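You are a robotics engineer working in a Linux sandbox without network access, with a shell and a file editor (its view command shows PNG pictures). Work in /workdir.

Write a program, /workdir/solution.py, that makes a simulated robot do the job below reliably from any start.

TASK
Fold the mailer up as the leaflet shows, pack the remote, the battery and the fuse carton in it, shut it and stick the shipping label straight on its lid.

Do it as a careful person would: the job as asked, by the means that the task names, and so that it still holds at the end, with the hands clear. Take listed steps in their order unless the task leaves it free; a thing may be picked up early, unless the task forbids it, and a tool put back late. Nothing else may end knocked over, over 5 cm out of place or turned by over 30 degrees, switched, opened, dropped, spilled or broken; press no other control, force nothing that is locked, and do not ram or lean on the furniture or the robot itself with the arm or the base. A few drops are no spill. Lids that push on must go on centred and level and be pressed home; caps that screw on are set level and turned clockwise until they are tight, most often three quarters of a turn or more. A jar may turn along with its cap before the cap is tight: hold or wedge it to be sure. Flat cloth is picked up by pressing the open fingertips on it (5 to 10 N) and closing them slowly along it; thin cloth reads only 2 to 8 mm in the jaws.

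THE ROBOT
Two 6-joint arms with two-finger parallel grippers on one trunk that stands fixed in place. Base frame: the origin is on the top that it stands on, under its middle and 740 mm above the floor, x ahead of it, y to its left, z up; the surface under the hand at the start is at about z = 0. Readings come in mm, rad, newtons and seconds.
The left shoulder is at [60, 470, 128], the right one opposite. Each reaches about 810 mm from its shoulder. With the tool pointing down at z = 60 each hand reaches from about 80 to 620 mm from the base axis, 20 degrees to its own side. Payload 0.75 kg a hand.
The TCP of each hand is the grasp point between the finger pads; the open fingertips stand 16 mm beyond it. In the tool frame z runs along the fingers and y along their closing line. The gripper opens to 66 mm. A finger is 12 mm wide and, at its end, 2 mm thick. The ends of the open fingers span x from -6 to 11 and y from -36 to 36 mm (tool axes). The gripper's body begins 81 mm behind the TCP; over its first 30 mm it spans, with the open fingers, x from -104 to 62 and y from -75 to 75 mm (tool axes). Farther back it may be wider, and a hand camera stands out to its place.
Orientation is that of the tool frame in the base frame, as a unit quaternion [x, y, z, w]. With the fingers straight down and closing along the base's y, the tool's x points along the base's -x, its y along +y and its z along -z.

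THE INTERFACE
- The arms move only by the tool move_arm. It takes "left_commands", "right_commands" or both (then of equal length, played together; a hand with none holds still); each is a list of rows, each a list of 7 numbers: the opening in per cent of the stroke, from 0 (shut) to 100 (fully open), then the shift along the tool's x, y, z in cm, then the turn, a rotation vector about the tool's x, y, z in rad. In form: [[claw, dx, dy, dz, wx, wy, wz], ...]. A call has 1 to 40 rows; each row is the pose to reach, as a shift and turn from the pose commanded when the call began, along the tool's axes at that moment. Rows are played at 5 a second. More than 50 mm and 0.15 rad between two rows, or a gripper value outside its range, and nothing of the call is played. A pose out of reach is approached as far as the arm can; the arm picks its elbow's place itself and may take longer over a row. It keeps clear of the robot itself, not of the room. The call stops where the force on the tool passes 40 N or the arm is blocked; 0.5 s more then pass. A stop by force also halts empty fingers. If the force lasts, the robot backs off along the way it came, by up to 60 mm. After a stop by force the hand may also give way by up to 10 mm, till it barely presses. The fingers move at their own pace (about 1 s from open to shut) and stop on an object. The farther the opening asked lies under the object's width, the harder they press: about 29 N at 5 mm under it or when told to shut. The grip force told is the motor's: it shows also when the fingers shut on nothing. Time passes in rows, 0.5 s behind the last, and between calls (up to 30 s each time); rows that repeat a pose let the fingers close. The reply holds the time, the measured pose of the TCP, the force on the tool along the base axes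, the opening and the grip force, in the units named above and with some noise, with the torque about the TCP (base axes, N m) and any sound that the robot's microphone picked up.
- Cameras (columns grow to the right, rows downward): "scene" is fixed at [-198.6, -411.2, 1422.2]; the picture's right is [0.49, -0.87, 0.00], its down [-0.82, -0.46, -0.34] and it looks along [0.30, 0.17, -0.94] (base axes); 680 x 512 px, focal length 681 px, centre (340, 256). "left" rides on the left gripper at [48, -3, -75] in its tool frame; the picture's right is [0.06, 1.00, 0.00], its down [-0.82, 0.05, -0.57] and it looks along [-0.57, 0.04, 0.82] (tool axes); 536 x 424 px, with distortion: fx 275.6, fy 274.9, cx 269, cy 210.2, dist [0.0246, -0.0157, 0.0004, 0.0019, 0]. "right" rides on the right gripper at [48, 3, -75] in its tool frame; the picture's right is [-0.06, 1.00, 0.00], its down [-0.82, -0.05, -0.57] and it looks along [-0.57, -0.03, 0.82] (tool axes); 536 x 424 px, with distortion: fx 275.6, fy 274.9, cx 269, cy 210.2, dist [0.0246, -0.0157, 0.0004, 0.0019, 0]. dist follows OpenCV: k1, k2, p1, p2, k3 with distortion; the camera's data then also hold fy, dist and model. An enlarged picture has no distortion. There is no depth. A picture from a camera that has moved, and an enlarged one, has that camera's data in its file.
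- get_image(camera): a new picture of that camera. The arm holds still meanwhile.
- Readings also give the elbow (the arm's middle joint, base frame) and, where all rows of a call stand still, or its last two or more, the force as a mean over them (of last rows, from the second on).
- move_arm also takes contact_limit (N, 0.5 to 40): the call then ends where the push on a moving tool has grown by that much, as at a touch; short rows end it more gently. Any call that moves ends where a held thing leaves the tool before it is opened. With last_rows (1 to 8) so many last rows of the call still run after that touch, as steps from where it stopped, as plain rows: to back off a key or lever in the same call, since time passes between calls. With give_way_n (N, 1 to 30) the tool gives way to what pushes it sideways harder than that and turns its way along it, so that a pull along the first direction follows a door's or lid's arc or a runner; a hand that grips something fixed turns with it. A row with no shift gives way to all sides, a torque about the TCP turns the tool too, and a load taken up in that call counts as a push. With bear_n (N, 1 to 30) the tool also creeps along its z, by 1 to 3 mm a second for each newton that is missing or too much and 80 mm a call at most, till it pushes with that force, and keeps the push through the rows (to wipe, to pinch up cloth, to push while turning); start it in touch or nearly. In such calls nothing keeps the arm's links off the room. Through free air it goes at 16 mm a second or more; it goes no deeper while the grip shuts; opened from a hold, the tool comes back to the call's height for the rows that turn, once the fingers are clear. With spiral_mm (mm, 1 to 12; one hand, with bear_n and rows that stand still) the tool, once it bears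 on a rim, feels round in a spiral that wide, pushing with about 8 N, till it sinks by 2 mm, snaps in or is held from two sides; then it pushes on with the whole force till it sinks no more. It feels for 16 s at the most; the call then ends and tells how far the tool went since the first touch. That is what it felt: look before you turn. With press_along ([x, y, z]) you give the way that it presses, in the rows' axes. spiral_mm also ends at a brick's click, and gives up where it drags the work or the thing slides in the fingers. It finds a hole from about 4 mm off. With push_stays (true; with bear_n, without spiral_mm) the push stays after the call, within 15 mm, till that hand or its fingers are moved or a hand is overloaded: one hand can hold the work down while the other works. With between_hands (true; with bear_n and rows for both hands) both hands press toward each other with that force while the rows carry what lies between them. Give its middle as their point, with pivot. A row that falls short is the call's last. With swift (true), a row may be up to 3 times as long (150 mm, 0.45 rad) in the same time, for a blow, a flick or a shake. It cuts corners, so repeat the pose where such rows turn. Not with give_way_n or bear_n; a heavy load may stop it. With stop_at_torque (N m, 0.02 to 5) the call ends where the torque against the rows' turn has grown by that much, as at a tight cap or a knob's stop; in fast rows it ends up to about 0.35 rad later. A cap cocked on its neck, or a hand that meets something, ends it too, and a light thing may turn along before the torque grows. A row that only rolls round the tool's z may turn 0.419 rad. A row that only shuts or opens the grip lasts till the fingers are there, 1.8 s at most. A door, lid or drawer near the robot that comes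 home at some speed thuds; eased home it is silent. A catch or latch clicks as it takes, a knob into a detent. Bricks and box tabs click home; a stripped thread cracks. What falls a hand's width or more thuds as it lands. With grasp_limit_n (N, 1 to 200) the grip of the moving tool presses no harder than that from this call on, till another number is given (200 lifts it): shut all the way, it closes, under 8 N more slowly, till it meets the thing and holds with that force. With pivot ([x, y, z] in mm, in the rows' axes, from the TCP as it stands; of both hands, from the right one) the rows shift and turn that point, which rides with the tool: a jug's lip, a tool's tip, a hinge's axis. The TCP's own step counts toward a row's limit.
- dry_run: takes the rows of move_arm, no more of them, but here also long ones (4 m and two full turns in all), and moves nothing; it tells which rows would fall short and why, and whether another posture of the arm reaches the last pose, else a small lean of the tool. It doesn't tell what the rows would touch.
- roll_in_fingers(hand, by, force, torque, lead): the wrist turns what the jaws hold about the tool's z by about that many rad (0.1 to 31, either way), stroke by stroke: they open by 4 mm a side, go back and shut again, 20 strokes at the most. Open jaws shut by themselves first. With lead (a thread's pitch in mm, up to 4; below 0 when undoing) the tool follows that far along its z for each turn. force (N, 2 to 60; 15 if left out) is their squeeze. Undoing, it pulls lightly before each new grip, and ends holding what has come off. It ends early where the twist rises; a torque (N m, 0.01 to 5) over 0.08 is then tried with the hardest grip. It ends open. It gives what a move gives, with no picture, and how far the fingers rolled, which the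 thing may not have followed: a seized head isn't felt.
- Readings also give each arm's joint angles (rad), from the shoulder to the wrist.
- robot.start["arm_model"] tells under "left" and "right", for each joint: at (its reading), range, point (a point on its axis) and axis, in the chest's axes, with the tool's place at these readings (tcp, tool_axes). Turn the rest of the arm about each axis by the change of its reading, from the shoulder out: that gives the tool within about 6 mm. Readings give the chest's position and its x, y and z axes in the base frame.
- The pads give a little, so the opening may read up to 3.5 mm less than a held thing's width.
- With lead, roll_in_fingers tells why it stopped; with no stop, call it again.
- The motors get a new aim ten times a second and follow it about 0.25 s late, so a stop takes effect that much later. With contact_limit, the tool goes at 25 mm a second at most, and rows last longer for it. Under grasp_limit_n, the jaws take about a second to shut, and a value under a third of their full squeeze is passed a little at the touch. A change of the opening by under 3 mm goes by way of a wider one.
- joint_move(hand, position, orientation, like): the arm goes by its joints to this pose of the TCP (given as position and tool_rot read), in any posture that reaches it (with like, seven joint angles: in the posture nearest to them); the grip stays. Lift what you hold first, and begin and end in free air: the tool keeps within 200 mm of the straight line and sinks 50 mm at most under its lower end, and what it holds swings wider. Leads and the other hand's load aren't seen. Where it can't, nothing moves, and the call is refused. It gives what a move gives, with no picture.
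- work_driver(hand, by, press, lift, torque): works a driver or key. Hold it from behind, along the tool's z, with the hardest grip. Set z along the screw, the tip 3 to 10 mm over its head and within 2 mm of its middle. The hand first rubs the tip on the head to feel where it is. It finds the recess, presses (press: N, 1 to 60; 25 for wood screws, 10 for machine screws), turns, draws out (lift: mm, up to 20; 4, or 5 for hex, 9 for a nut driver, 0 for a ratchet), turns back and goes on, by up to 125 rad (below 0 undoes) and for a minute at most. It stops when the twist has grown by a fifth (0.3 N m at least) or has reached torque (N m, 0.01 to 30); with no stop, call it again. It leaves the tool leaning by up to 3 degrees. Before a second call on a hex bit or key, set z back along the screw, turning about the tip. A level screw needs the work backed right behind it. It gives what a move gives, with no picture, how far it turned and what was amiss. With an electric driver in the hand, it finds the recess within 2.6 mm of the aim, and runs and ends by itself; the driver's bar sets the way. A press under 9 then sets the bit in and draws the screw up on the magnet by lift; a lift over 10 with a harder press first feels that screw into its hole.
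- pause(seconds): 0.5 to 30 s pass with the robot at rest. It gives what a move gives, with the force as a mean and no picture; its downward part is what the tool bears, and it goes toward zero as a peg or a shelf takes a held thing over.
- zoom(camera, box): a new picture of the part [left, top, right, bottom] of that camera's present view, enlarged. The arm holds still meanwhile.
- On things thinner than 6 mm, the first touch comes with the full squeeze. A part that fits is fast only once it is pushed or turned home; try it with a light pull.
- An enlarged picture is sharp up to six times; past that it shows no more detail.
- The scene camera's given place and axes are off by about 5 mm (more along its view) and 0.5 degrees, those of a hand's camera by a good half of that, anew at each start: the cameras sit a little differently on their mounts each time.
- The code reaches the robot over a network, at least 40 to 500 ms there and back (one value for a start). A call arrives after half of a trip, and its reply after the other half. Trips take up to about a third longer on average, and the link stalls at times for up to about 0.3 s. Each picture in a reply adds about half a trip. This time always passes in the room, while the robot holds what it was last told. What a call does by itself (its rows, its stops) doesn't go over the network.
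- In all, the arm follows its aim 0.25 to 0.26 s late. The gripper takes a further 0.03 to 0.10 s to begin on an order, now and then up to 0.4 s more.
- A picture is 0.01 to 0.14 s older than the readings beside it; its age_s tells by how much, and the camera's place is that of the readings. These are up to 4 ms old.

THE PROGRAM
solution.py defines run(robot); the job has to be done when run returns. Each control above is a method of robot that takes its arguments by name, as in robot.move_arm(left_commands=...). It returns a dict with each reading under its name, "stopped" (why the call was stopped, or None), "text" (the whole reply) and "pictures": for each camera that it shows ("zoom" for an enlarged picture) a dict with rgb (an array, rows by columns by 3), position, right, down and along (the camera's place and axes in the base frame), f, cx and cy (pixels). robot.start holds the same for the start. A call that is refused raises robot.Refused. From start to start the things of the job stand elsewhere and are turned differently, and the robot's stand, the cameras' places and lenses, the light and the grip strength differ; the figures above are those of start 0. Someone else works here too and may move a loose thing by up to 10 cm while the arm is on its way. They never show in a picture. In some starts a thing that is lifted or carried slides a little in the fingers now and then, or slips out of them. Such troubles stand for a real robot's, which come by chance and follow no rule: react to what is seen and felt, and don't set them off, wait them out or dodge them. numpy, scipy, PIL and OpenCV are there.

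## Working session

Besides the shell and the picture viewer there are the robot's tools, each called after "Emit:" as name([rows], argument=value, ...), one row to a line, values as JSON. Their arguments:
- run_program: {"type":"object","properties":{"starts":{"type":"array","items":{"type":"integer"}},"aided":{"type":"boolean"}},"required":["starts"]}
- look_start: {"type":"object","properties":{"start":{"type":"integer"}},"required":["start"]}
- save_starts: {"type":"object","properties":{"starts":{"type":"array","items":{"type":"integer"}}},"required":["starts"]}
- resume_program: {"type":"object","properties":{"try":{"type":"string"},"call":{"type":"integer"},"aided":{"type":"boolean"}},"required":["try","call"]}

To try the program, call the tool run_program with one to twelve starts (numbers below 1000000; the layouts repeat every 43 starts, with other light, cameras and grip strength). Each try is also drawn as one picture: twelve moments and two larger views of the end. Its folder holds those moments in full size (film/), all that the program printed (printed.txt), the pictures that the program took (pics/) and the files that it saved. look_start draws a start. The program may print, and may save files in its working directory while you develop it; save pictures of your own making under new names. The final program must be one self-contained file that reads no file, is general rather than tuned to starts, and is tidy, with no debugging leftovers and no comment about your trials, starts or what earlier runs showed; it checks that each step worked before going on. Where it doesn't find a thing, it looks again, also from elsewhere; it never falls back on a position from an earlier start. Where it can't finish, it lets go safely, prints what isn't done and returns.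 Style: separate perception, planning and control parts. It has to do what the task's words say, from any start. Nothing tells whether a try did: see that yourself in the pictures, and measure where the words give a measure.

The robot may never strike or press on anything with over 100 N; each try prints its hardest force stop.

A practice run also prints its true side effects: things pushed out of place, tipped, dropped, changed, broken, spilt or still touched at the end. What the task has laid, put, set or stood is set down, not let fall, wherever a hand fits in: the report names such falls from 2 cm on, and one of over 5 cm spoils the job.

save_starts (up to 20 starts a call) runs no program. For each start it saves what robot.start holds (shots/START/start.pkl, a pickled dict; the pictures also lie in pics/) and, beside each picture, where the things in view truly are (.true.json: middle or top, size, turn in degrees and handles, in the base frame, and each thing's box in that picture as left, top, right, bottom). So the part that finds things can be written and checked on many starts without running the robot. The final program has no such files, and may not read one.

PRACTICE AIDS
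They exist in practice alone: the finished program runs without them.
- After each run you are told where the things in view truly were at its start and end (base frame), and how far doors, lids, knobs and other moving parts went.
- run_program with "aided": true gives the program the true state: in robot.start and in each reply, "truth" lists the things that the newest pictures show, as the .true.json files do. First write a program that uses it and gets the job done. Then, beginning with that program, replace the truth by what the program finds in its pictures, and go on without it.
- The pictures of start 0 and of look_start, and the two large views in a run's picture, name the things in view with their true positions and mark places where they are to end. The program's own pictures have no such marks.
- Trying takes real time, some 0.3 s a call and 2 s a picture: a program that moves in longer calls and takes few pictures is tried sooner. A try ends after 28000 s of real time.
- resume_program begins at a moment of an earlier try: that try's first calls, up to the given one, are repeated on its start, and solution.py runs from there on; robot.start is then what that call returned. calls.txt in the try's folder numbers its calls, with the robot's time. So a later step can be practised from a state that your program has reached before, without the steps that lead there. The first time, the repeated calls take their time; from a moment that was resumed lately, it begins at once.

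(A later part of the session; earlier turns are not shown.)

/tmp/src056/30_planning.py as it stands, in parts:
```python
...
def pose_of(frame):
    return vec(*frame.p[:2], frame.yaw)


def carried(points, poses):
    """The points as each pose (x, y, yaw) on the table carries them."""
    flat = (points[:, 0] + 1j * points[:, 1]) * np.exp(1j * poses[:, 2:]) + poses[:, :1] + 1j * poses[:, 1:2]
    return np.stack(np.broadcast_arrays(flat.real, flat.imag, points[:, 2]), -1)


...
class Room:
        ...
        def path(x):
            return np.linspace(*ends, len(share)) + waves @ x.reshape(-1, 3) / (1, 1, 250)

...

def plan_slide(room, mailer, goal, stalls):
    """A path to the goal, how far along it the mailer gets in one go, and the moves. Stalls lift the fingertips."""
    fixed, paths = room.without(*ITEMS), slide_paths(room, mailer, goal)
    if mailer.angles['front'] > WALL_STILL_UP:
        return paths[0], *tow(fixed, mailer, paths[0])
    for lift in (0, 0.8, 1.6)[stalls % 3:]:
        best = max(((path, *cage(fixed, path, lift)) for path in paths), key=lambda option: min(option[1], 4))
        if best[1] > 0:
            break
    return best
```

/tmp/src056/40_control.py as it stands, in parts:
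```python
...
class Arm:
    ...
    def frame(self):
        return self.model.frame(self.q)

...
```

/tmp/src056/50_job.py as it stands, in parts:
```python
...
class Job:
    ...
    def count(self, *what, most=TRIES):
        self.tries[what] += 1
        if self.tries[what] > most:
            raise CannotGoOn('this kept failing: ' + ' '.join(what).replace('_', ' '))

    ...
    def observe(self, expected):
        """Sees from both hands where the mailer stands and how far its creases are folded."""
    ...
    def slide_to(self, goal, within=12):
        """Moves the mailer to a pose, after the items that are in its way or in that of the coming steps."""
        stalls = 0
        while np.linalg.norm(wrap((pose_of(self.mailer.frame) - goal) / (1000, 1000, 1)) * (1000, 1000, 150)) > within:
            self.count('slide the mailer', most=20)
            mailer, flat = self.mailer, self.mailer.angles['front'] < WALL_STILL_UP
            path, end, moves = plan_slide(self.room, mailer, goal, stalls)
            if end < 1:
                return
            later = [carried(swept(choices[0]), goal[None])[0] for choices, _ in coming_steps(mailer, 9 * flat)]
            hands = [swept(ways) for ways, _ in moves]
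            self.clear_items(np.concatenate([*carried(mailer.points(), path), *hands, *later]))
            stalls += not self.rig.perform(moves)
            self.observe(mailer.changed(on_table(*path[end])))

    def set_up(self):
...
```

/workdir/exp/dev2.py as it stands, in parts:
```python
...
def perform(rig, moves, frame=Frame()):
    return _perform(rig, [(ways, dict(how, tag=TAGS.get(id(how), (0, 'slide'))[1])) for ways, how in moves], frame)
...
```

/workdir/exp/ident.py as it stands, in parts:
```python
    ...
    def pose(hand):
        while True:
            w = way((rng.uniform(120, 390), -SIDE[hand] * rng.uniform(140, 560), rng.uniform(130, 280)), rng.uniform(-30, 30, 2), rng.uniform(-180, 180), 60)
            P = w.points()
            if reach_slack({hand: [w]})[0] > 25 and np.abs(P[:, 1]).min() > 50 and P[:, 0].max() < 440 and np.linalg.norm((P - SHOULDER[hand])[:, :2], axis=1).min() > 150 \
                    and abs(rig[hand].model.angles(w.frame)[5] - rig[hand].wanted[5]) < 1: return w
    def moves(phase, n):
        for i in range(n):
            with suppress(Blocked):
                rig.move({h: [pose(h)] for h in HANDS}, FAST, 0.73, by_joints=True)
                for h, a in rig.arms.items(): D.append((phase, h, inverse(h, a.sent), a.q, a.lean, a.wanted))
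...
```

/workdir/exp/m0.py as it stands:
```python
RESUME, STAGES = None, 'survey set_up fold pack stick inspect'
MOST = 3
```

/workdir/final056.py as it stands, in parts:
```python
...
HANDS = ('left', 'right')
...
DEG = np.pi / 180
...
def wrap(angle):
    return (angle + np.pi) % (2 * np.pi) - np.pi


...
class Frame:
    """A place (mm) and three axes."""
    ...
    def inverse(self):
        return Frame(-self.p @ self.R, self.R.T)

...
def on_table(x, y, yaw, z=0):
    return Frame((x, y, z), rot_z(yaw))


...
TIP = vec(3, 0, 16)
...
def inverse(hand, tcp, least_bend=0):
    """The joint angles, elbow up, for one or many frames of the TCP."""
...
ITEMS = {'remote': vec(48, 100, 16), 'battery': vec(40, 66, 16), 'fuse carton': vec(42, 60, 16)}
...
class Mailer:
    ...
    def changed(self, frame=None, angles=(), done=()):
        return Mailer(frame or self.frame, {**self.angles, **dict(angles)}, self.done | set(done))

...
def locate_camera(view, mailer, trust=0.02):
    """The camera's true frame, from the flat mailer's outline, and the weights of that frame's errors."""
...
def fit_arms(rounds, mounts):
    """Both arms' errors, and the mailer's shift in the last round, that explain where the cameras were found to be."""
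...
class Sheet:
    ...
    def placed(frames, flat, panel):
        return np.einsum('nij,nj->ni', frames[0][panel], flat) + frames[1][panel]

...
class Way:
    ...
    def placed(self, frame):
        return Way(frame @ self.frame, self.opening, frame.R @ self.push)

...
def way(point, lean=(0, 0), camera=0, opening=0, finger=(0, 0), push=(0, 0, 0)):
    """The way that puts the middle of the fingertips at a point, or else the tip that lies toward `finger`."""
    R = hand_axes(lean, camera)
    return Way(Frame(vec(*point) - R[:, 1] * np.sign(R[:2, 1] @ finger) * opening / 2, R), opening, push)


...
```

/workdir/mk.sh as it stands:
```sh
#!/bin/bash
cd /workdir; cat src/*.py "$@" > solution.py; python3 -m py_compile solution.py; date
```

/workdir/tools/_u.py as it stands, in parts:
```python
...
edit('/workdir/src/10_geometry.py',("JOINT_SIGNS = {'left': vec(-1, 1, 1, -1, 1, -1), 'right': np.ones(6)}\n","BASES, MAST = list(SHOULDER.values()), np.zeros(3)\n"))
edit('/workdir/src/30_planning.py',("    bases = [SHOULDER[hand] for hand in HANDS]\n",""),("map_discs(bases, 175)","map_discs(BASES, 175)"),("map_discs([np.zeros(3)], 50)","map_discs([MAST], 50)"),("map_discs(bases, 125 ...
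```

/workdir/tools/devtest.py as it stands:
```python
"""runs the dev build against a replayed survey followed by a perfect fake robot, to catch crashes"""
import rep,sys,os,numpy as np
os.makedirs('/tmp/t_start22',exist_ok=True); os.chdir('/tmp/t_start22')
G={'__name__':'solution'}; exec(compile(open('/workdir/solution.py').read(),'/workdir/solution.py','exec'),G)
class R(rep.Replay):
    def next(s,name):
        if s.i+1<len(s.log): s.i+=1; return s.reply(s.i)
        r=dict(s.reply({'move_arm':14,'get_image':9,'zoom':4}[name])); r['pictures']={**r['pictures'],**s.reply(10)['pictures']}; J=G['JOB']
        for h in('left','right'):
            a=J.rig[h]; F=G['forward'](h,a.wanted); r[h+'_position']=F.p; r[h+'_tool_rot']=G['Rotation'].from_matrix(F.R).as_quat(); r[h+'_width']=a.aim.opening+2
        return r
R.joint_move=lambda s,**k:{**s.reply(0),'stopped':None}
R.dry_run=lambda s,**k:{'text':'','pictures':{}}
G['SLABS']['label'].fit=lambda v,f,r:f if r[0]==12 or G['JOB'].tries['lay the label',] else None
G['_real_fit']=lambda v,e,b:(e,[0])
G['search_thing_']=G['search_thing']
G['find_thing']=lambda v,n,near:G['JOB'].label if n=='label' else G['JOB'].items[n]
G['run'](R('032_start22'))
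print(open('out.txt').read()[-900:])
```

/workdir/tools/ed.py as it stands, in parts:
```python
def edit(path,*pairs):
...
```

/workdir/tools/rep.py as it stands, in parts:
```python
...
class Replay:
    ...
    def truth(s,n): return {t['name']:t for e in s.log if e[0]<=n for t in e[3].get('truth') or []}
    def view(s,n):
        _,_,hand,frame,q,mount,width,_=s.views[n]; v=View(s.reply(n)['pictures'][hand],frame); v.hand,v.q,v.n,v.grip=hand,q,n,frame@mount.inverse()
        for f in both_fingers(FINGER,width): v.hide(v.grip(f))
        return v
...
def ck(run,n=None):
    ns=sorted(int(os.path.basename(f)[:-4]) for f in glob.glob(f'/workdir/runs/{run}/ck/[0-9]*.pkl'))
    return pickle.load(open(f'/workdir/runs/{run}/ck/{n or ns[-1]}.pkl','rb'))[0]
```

```bash
cd /workdir; tools/py.sh <<'E'
from rep import *
for run,obs in (('058_start510',(57,65,73,85,95,106,114,122)),):
    R=Replay(run); d=ck(run,19); rounds=d['rounds']; arms=d['rig']['arms']
    print([s[0] for s in rounds[0]])
    mounts={h:arms[h].mount for h in HANDS}
    obs={e[1][-1]:e for e in R.data if e[0]=='mailer' and e[1][-1] in obs}
    M=on_table(263,-108,-95*DEG)
    tests={'left':way((-153,-64,0),(-16,0),90).placed(M),'right':way((153,64,0),(16,0),90).placed(M)}
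    qs={h:inverse(h,tests[h].frame@Frame(-TIP)) for h in HANDS}
    for n,e in obs.items():
        t=time.time(); got=e[5]; views=[R.view(k) for k in e[1]]
        found=[(v,locate_camera(v,got.frame)) for v in views]
        rounds.append([(v.hand,v.q,*p) for v,p in found if p])
        models,shift=fit_arms(rounds,mounts)
        print(n,[s[0] for s in rounds[-1]],*(f'{h} {models[h].frame(qs[h]).p-arms[h].model.frame(qs[h]).p}' for h in HANDS),'mailer',(shift@got.frame).p-got.frame.p,f'{time.time()-t:.1f}s')
E
sed -n '/^class Arm\b/,/^class Rig/p' src/40_control.py; sed -n '/    def move/,/    def let_go/p' src/40_control.py
```

```text
['right', 'left', 'left', 'right', 'right']
57 ['left', 'right'] left [-0.3  0.9  0.7] right [ 0.3  0.7 -0.4] mailer [0.5 1.2 0. ] 0.5s
65 ['left', 'right'] left [-0.3  0.5  0.7] right [ 0.3  0.4 -0.4] mailer [0.3 0.9 0. ] 0.6s
73 ['left', 'right'] left [-0.5  0.4  0.8] right [ 0.3  0.1 -0.4] mailer [0.4 0.3 0. ] 0.7s
85 ['left', 'right'] left [-0.5  0.6  0.8] right [ 0.4 -0.7 -0.1] mailer [-0.3  0.6  0. ] 0.8s
95 ['left', 'right'] left [-0.3  0.6  0.9] right [ 0.5 -0.8 -0.1] mailer [-0.1  0.1  0. ] 0.7s
106 ['left', 'right'] left [-0.2  0.5  0.8] right [ 0.5 -0.8 -0.1] mailer [0.5 0.3 0. ] 1.3s
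114 ['left', 'right'] left [-0.1  0.5  0.7] right [ 0.5 -0.8 -0.2] mailer [0.6 0.5 0. ] 1.3s
122 ['left', 'right'] left [-0.1  0.4  0.7] right [ 0.5 -0.8 -0.3] mailer [0.5 0.2 0. ] 1.4s
class Arm:
    """Turns true hand frames into commands, allowing for the joints' errors, friction and give."""
    PLAY = vec(2.8, 16, 9.2, 3.3, 4, 3.3) / 1000
    STIFFNESS = vec(170, 270, 320, 65, 200, 50) * 1000
    ENDS = vec(-3.03, -1.79, 0.05, -3.03, -1.81, -3.03), vec(3.03, 1.21, 3.08, 3.03, 2.18, 3.03)

    def __init__(self, hand, reply):
        self.hand, self.model = hand, ArmModel(hand)
        self.read(reply)
        self.mount = self.told_mount = (self.tcp @ Frame(TIP)).inverse() @ View(reply['pictures'][hand]).frame
        self.sent, self.adrift = self.tcp, True
        self.aim = Way(self.frame, min(self.width, STROKE))
        self.wanted, self.lean, self.bias = self.q, np.zeros(6), np.zeros(6)

    def read(self, reply):
        self.tcp = Frame(reply[self.hand + '_position'], Rotation.from_quat(reply[self.hand + '_tool_rot']).as_matrix())
        self.q = inverse(self.hand, self.tcp)
        self.width, self.joints = reply[self.hand + '_width'], reply[self.hand + '_joint angles']

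    @property
    def frame(self):
        return self.model.frame(self.q)

    def command(self, way):
        q = self.model.angles(way.frame)
        give = np.zeros(6)
        if way.push.any():
            here = forward(self.hand, q)(TIP)
            levers = np.array([forward(self.hand, q + d)(TIP) - here for d in np.eye(6) * 1e-4]) / 1e-4
            give = levers @ way.push / self.STIFFNESS
        pressing_in_place = way.push.any() and np.allclose(q, self.wanted, atol=1e-6)
        self.lean = np.clip(self.lean + (q - self.wanted) / 0.0015, -1, 1) * (not pressing_in_place)
        self.wanted = q
        return forward(self.hand, np.clip(q + self.lean * self.PLAY + give - sag(q) - self.bias, *self.ENDS))

    def camera(self, q):
        return self.model.frame(q) @ self.model.camera_turn @ self.mount

    def by_joints(self, ways, room):
        """The same ways with others between them, so that each joint turns evenly."""
        route = [self.aim]
        for goal in ways:
            ends = route[-1].frame, goal.frame
            a, b = map(self.model.angles, ends)
            count = int(np.abs(b - a).max() / 0.14) + 2
            for q, z in zip(np.linspace(a, b, count)[1:-1], np.linspace(ends[0].p[2], ends[1].p[2], count)[1:-1]):
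                frame = self.model.frame(q)
                route.append(room.cleared(Way(frame.shifted(UP * max(z - frame.p[2], 0)), goal.opening)))
            route.append(goal)
        return route[1:]

    def rest(self):
        """The command that leaves the joints where they are, with no pull against their friction."""
        self.lean = np.zeros(6)
        return self.command(self.aim)

    def rows(self, commands):
        steps = [(self.sent.inverse() @ w.frame, np.clip(w.opening / STROKE, 0, 1) * 100) for w in commands]
        return [[float(x) for x in (claw, *step.p / 10, *rot_vector(step.R))] for step, claw in steps]


ROW_LIMITS = vec(49, 0.146)
LET_GO = re.compile(r'stopped in row (\d+).*left the tool')
FELL_SHORT = re.compile(r'(left|right) hand out of reach.*?row (\d+).*?short by ([\d.]+) mm and ([\d.]+) rad')


def step_size(a, b, limits):
    step = a.frame.inverse() @ b.frame
    return max(vec(np.linalg.norm(step.p), np.linalg.norm(rot_vector(step.R))) / limits)


def rows_between(last, goal, limits):
    return max(1, int(np.ceil(max(step_size(last[hand], goal[hand], limits) for hand in HANDS) - 0.02)))


class Rig:
    def move(self, ways, speed=160, turn=0.68, learn=0, wait=0, by_joints=False, till_clicks=np.inf, within=np.inf):
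        """Takes the hands through their ways together, at mm and rad a second; learns that share of the final error."""
        if self.clicks >= till_clicks:
            return
        if by_joints:
            ways = {hand: self[hand].by_joints(some, self.room) for hand, some in ways.items()}
        if len(ways) == 1:
            self.make_way(*ways, *ways.values())
        self.play(self.commands(ways, speed, turn))
        for arm in map(self.arms.get, ways):
            if np.linalg.norm(arm.frame.p - arm.aim.frame.p) > within:
                raise Blocked(f'the {arm.hand} hand missed its place')
            if not arm.aim.push.any():
                arm.bias += learn * np.clip(arm.q - arm.wanted, -0.015, 0.015)
        if wait:
            self.play(self.commands({}, speed, turn) * int(wait * 5))

    def make_way(self, hand, ways):
        """Swings the other arm outward, if it stands by where this one has to go."""
        other = self[OTHER[hand]]
        if other.aim.frame.p[2] > 240 and arms_meet(hand, ways, other.aim):
            shoulder = Frame(SHOULDER[other.hand])
            aside = other.aim.placed(shoulder @ on_table(0, 0, 0.8 * SIDE[hand]) @ shoulder.inverse())
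            route = other.by_joints([near_shoulder(other.hand, aside, 270)], self.room)
            self.play(self.commands({other.hand: route}, FAST, 0.73))

    def perform(self, moves, frame=Frame()):
        """Tells whether all the moves were made. Blocked hands that have pushed on nothing yet go back as they came."""
        trail = [{hand: [self[hand].aim] for hand in HANDS}]
        try:
            for ways, how in moves:
                placed = {hand: [w.placed(frame) for w in some] for hand, some in ways.items()}
                self.move(placed, **how)
                trail.append(placed)
            return True
        except Blocked:
            if any(w.push.any() for ways in trail for some in ways.values() for w in some):
                self.let_go()
                return False
        for ways in reversed(trail):
            self.move({hand: some[::-1] for hand, some in ways.items()}, by_joints=True)
        return False

    def has_room(self, hand, ways):
        """Whether the robot would let a hand go through these ways, and a little nearer to its body still."""
        arm = self[hand]
        route = arm.by_joints([near_shoulder(hand, ways[0], 220)], self.room)[::-2][::-1]
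        route += [w.placed(Frame(4 * unit((SHOULDER[hand] - w.frame.p) * (1, 1, 0)))) for w in ways]
        rows = arm.rows([Way(forward(hand, arm.model.angles(w.frame)), w.opening) for w in route])
        return "robot's body" not in self.robot.dry_run(**{hand + '_commands': rows})['text']

    def swing(self, hand, *ways, learn=0):
        """Takes one hand through free air, if need be by a detour on which it can turn freely."""
        try:
            self.move({hand: ways}, FAST, 0.73, learn, by_joints=True)
        except Blocked:
            detour = [near_shoulder(hand, w, max(w.frame.p[2], 170)) for w in (self[hand].aim, ways[0])]
            self.move({hand: [*detour, *ways]}, FAST, 0.73, learn, by_joints=True)

    def let_go(self):
```

```bash
cd /workdir; tools/py.sh <<'E'
from ed import edit
edit('src/30_planning.py',
("""def plan_slide(room, mailer, goal, stalls):
    \"\"\"A path to the goal, how far along it the mailer gets in one go, and the moves. Stalls lift the fingertips.\"\"\"
""","""def plan_slide(room, mailer, goal, level):
    \"\"\"A path to the goal, how far along it the mailer gets in one go, and the moves. `level` lifts the fingertips.\"\"\"
"""),
("for lift in (0, 0.8, 1.6)[stalls % 3:]:","for lift in 0.8 * np.arange(level, 3):"),
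("""def carried(points, poses):""","""def pose_gap(frame, pose):
    \"\"\"About how many mm the mailer's parts have to go from this frame to that pose.\"\"\"
    x, y, turn = pose_of(frame) - pose
    return np.linalg.norm((x, y, 150 * wrap(turn)))


def carried(points, poses):"""))
edit('src/50_job.py',
("""        stalls = 0
        while np.linalg.norm(wrap((pose_of(self.mailer.frame) - goal) / (1000, 1000, 1)) * (1000, 1000, 150)) > within:
            self.count('slide the mailer', most=20)
""","""        level = 0
        while pose_gap(self.mailer.frame, goal) > within:
            self.count('slide the mailer', most=24)
"""),
("plan_slide(self.room, mailer, goal, stalls)","plan_slide(self.room, mailer, goal, level)"),
("""            stalls += not self.rig.perform(moves)
            self.observe(mailer.changed(on_table(*path[end])))
""","""            made = self.rig.perform(moves)
            self.observe(mailer.changed(on_table(*path[end])))
            if not made:  # fingertips that are too low dig into the table
                level = level + 1 if level < 2 else 0
            elif pose_gap(self.mailer.frame, path[end]) > pose_gap(mailer.frame, path[end]) / 2:
                level, within = max(level - 1, -2), within + 4  # those that are too high ride over the card
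"""))
E
grep -n "plan_slide" tools/*.py exp/dev2.py | cut -c1-160; tools/mv.sh 058_start475 108 118 'F|B' | cut -c1-200; grep -B4 -A4 ">> 114" runs/058_start475/out.txt | cut -c1-150; grep "^#11[34]" runs/058_start475/moves.txt | cut -c1-60; tools/mv.sh 058_start483 110 114 'F|B' | cut -c1-200; tools/mv.sh 058_start487 76 80 'F|B' | cut -c1-200
```

```text
tools/_t.py:3:("""def plan_slide(room, mailer, goal, stalls):
tools/_t.py:5:""","""def plan_slide(room, mailer, goal, level):
tools/_t.py:24:("plan_slide(self.room, mailer, goal, stalls)","plan_slide(self.room, mailer, goal, level)"),
tools/dry.py:86:spy('label_options',lambda r,*a:f'LABEL {r[0][0]:.0f}{r[0][1:]}' if r else 'NOLABEL'); spy('plan_slide',lambda r,ro,m,*a:f'cage{r[1]}/{len(r[0])
#109 233s slide l[-218 -114 42] e[0 0 1] F[6 2 0] w66 | [296 59 2] -82 F80 B80
#110 234s slide l[-220 -114 4] e[-2 0 -2] F[-1 0 4] w66 | [296 59 2] -82 F80 B80
#111 236s slide l[-221 -114 4] e[-2 0 -2] F[0 -1 11] w47 | [296 59 2] -82 F80 B80
#112 237s slide l[-219 -114 37] e[0 1 -1] F[0 1 -6] w47 | [296 59 2] -82 F80 B80
#113 :2334 l[-226 -152 34] e[-2 2 -2] F[-5 -2 -2] w47 | [296 59 2] -82 F80 B80
#114 :2336 l[-219 -153 17] e[0 0 0] F[1 0 8] w44 | [296 59 2] -82 F80 B80
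#117 :2338 l[-218 -154 17] e[1 0 0] F[1 2 17] w63 | [296 59 2] -82 F80 B80
#118 :2250 l[-170 -149 218] e[0 1 -2] F[-4 0 -4] w63 | [296 59 2] -82 F80 B80
  by left slack 25
  #105 saw remote err(-1,-1,0.5)
  #107 saw remote err(-0,-1,0.5)
  park remote (110,260,107.7)
   >> 114 ['stopped in row 5 (left hand): the force on the tool passed its limit at 48 N (the readings are from after the stop); the commanded pose is
  #133 292s (295,58,-82.3) d(2,-0,-0.6) F72 B65 L-1 beL79 feL85
@133 fold_ears
  by right slack 24
  #147 334s (294,58,-81.8) d(-0,-1,0.5) beR78 feR85
#113 241s set_down:2334 l[-226 -152 34] e[-1.9 1.6 -1.8] F[-
#114 243s set_down:2336 l[-219 -153 17] e[0. 0. 0.] F[1 0 8]
#110 :1231 r[43 -76 75] e[-2 0 0] F[-2 2 -3] w66 l[44 44 5] e[-1 1 2] F[7 4 25] w0 | [300 72 2] -84 F23
#111 :1233 r[45 -108 17] e[0 -1 0] F[-1 0 2] w66 l[44 44 5] e[-1 1 3] F[5 4 20] w0 | [300 72 2] -84 F23
#112 :1236 r[44 1 42] e[0 0 0] F[-5 0 7] w34 l[45 44 6] e[0 0 0] F[0 0 1] w0 | [301 73 2] -84 F141
#76 154s slide l[-164 76 128] e[0 0 -2] F[1 -1 2] w0 r[0 -137 128] e[0 0 -2] F[-1 1 4] w0 | [166 -133 2] -69
#77 155s slide l[-164 76 17] e[0 1 1] F[2 0 3] w0 r[0 -139 17] e[0 -2 1] F[0 -1 4] w0 | [166 -133 2] -69
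#78 158s slide l[-157 61 -1] e[-4 -3 -1] F[-5 1 -1] w0 r[1 -123 0] e[2 0 0] F[3 -1 0] w0 | [164 -137 2] -68
#79 159s slide l[-160 73 1] e[0 0 0] F[-5 1 0] w0 r[-6 -110 2] e[0 0 0] F[-5 2 5] w1 | [176 -126 2] -67
```

```bash
cd /workdir; sed -n 24,50p src/36_handling.py; sed -n 96,112p src/36_handling.py; sed -n 112,119p runs/058_start475/calls.txt; tools/py.sh <<'E'
from rep import *
R=Replay('058_start475')
for n in (113,114,115,116,117):
    r=R.byn[n][3]; T={t['name']:t for t in r.get('truth') or []}
    print(n,R.byn[n][1],r['left_position'],Rotation.from_quat(r['left_tool_rot']).as_matrix().T.round(2).tolist(),r['left_force'],r['left_width'],{k:(T[k]['centre'],T[k]['tilt']) for k in ITEMS if k in T})
print(R.byn[114][3]['text'][:400])
T=R.truth(130); print({k:(T[k]['centre'],T[k]['yaw'],T[k]['tilt']) for k in ITEMS})
T=R.truth(20); print({k:(T[k]['centre'],T[k]['yaw'],T[k]['tilt']) for k in ITEMS})
E
head -24 runs/058_start475/out.txt | cut -c1-150
```

```text
            room = room.adding(name, map_discs(some, 6), some[:, 2].max())
    return room


def item_grip(name, lean):
    return way((0, 0, 6), (0, -lean), 90, ITEMS[name][0] + 16)


def spare(room, hand, ways):
    """The mm to spare for a hand that may come close to things."""
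    return min(room.gaps(swept({hand: ways})).min() - 3, reach_slack({hand: ways})[0])


def best_item_grip(room, name, item, ready=None):
    """The hand for an item, the item's frame turned to suit it, its lean and the mm to spare. Favours a ready hand."""
    def graded(hand, frame, lean):
        ways = [item_grip(name, lean).but(up).placed(frame) for up in (0, 40)]
        return hand, frame, lean, spare(room.without(name), hand, ways)

    def merit(option):
        hand, frame, lean, slack = option
        return (min(slack, 16) + min(slack, 60) / 30 - lean / 3 - np.linalg.norm(item.p - SHOULDER[hand]) / 100
                + 7 * (hand == ready and frame is item))

    return max((graded(*choice) for choice in product(HANDS, (item, item @ HALF_TURN), LEANS)), key=merit)




def parking_place(room, name, hand, item, lean, wanted):
    """A frame for an item that is clear of the points where room is wanted, and can be got to in a straight line."""
    here = pose_of(item)
    poses = here + corners(np.arange(-300, 301, 20), np.arange(-300, 301, 20), np.arange(-60, 61, 30) * DEG)
    others, outline = room.without(name), along_edges(rectangle(ITEMS[name]), 20)[0]
    ways = {hand: [item_grip(name, lean)]}
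    clear = Room().adding('wanted', map_discs(wanted, 12), 100).gaps(carried(outline, poses)).min(1)
    slack = [others.slack(ways, poses, outline), clear - 20]
    lifted = {hand: [item_grip(name, lean).but(40)]}
    for share in (0.25, 0.5, 0.75):
        slack.append(others.slack(lifted, here + (poses - here) * share, outline + UP * 40) + 10)
    score = np.minimum(np.min(slack, 0), 20) - np.linalg.norm((poses - here) * (1, 1, 40), axis=1) / 25
    return on_table(*poses[score.argmax()])


112 237.2 s move_arm
113 241.2 s move_arm
114 242.8 s move_arm
115 243.6 s joint_move
116 244.4 s joint_move
117 245.7 s move_arm
118 247.9 s move_arm
119 252.4 s move_arm
113 move_arm [118.9, 260.4, 47.3] [[-0.96, -0.26, 0.13], [-0.27, 0.96, -0.02], [-0.12, -0.05, -0.99]] [-2.9, 4.4, -1.7] 47.0 {'remote': ([111.0, 261.0, 39.0], 1), 'battery': ([252.0, 421.0, 8.0], 0), 'fuse carton': ([355.0, 479.0, 8.0], 0)}
114 move_arm [118.4, 253.9, 30.0] [[-0.95, -0.27, 0.14], [-0.28, 0.96, -0.05], [-0.12, -0.08, -0.99]] [0.5, -0.9, 8.0] 43.8 {'remote': ([111.0, 256.0, 8.0], 0), 'battery': ([252.0, 421.0, 8.0], 0), 'fuse carton': ([355.0, 479.0, 8.0], 0)}
115 joint_move [118.4, 253.9, 30.1] [[-0.95, -0.27, 0.14], [-0.28, 0.96, -0.04], [-0.13, -0.08, -0.99]] [0.8, -1.1, 7.5] 43.9 {'remote': ([111.0, 256.0, 8.0], 0), 'battery': ([252.0, 421.0, 8.0], 0), 'fuse carton': ([355.0, 479.0, 8.0], 0)}
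116 joint_move [118.4, 253.9, 30.1] [[-0.95, -0.27, 0.14], [-0.28, 0.96, -0.05], [-0.13, -0.08, -0.99]] [0.8, -1.5, 8.7] 43.7 {'remote': ([111.0, 256.0, 8.0], 0), 'battery': ([252.0, 421.0, 8.0], 0), 'fuse carton': ([355.0, 479.0, 8.0], 0)}
117 move_arm [118.2, 252.8, 30.1] [[-0.95, -0.28, 0.14], [-0.29, 0.96, -0.05], [-0.12, -0.09, -0.99]] [2.1, -0.2, 16.8] 62.6 {'remote': ([108.0, 264.0, 8.0], 0), 'battery': ([252.0, 421.0, 8.0], 0), 'fuse carton': ([355.0, 479.0, 8.0], 0)}
time_s: 242.8
left_position: [118.4, 253.9, 30.0]
left_tool_rot: [-0.14, 0.987, -0.033, -0.067]
left_force: [0.5, -0.9, 8.0]
left_moment: [0.15, 0.03, 0.0]
left_width: 43.8
left_gripper_force: 0.0
left_joint angles: [1.176, -0.201, 0.0, 2.531, 0.208, 0.792, 1.312]
left_elbow: [57.3, 474.8, 437.4]
right_position: [340.5, -171.9, 266.1]
right_tool_rot: [0.734, -0.674, -0.068, -0.044]
right_force: [1
{'remote': ([107.0, 266.0, 8.0], 108.0, 0), 'battery': ([252.0, 421.0, 8.0], 92.0, 0), 'fuse carton': ([355.0, 479.0, 8.0], -112.0, 0)}
{'remote': ([152.0, 259.0, 8.0], 167.0, 0), 'battery': ([331.0, 201.0, 8.0], 122.0, 0), 'fuse carton': ([355.0, 378.0, 8.0], -112.0, 0)}
calib 10 / 10 (285,-5,161.0) gauge (2,1,0.2)
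survey rem err(0,3,2.8) bat err(-1,1,-2.2) fus err(2,1,-8.2) lab err(-2,2,-0.2)
@19 set_up
  slide to [300.  60. -83.]
  #22 saw battery err(-1,-1,-2.4)
  #24 saw battery err(-1,-1,-0.8)
  park battery (250,421,91.4)
  #36 saw fuse carton err(-0,1,-0.4)
  #38 saw fuse carton err(0,-0,-0.2)
  park fuse carton (351,478,68.0)
  #57 120s (299,58,-83.7) d(2,-1,-0.7) 
calib 8 / 8 (299,58,-83.7) gauge (-1,-2,0.2)
@69 raise_front
  by right slack 21
  #83 167s (300,58,-83.7) d(-0,1,-0.0) F84 feR-3 feL-5
@83 raise_back
  by left slack 32
  #103 216s (295,60,-81.6) d(-3,-5,2.1) F80 B80 L2 T-16 wL11
@103 fold_ears
  by left slack 25
  #105 saw remote err(-1,-1,0.5)
  #107 saw remote err(-0,-1,0.5)
  park remote (110,260,107.7)
   >> 114 ['stopped in row 5 (left hand): the force on the tool passed its limit at 48 N (the readings are from after the stop); the commanded pose is
```

```bash
cd /workdir; printf "RESUME, STAGES = None, 'survey set_up'\nMOST = 8\n" > exp/m3.py; ./mk.sh exp/dev2.py exp/m0.py; cd tools; python3 devtest.py 2>&1 | grep -v '^$' | tail -3 | cut -c1-150; cd ..; ./mk.sh exp/dev2.py exp/m3.py
```

```text
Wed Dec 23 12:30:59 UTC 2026
  #424 14s (285,0,-97.0) d(0,0,0.0)  ERR(45,-2,-7.6) F86 B86 L95 oR90 rR87 iR93 beR90 oL90 rL87 iL93 beL90 feL90 wL91
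@424 inspect
END 14s real 54s  | rem[-221  251    8] 164 t0 bat[-345   31    8] -37 t0 fus[-231 -124    8] 40 t0 shi[410 -20  75] 18 t0
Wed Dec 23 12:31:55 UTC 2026
```

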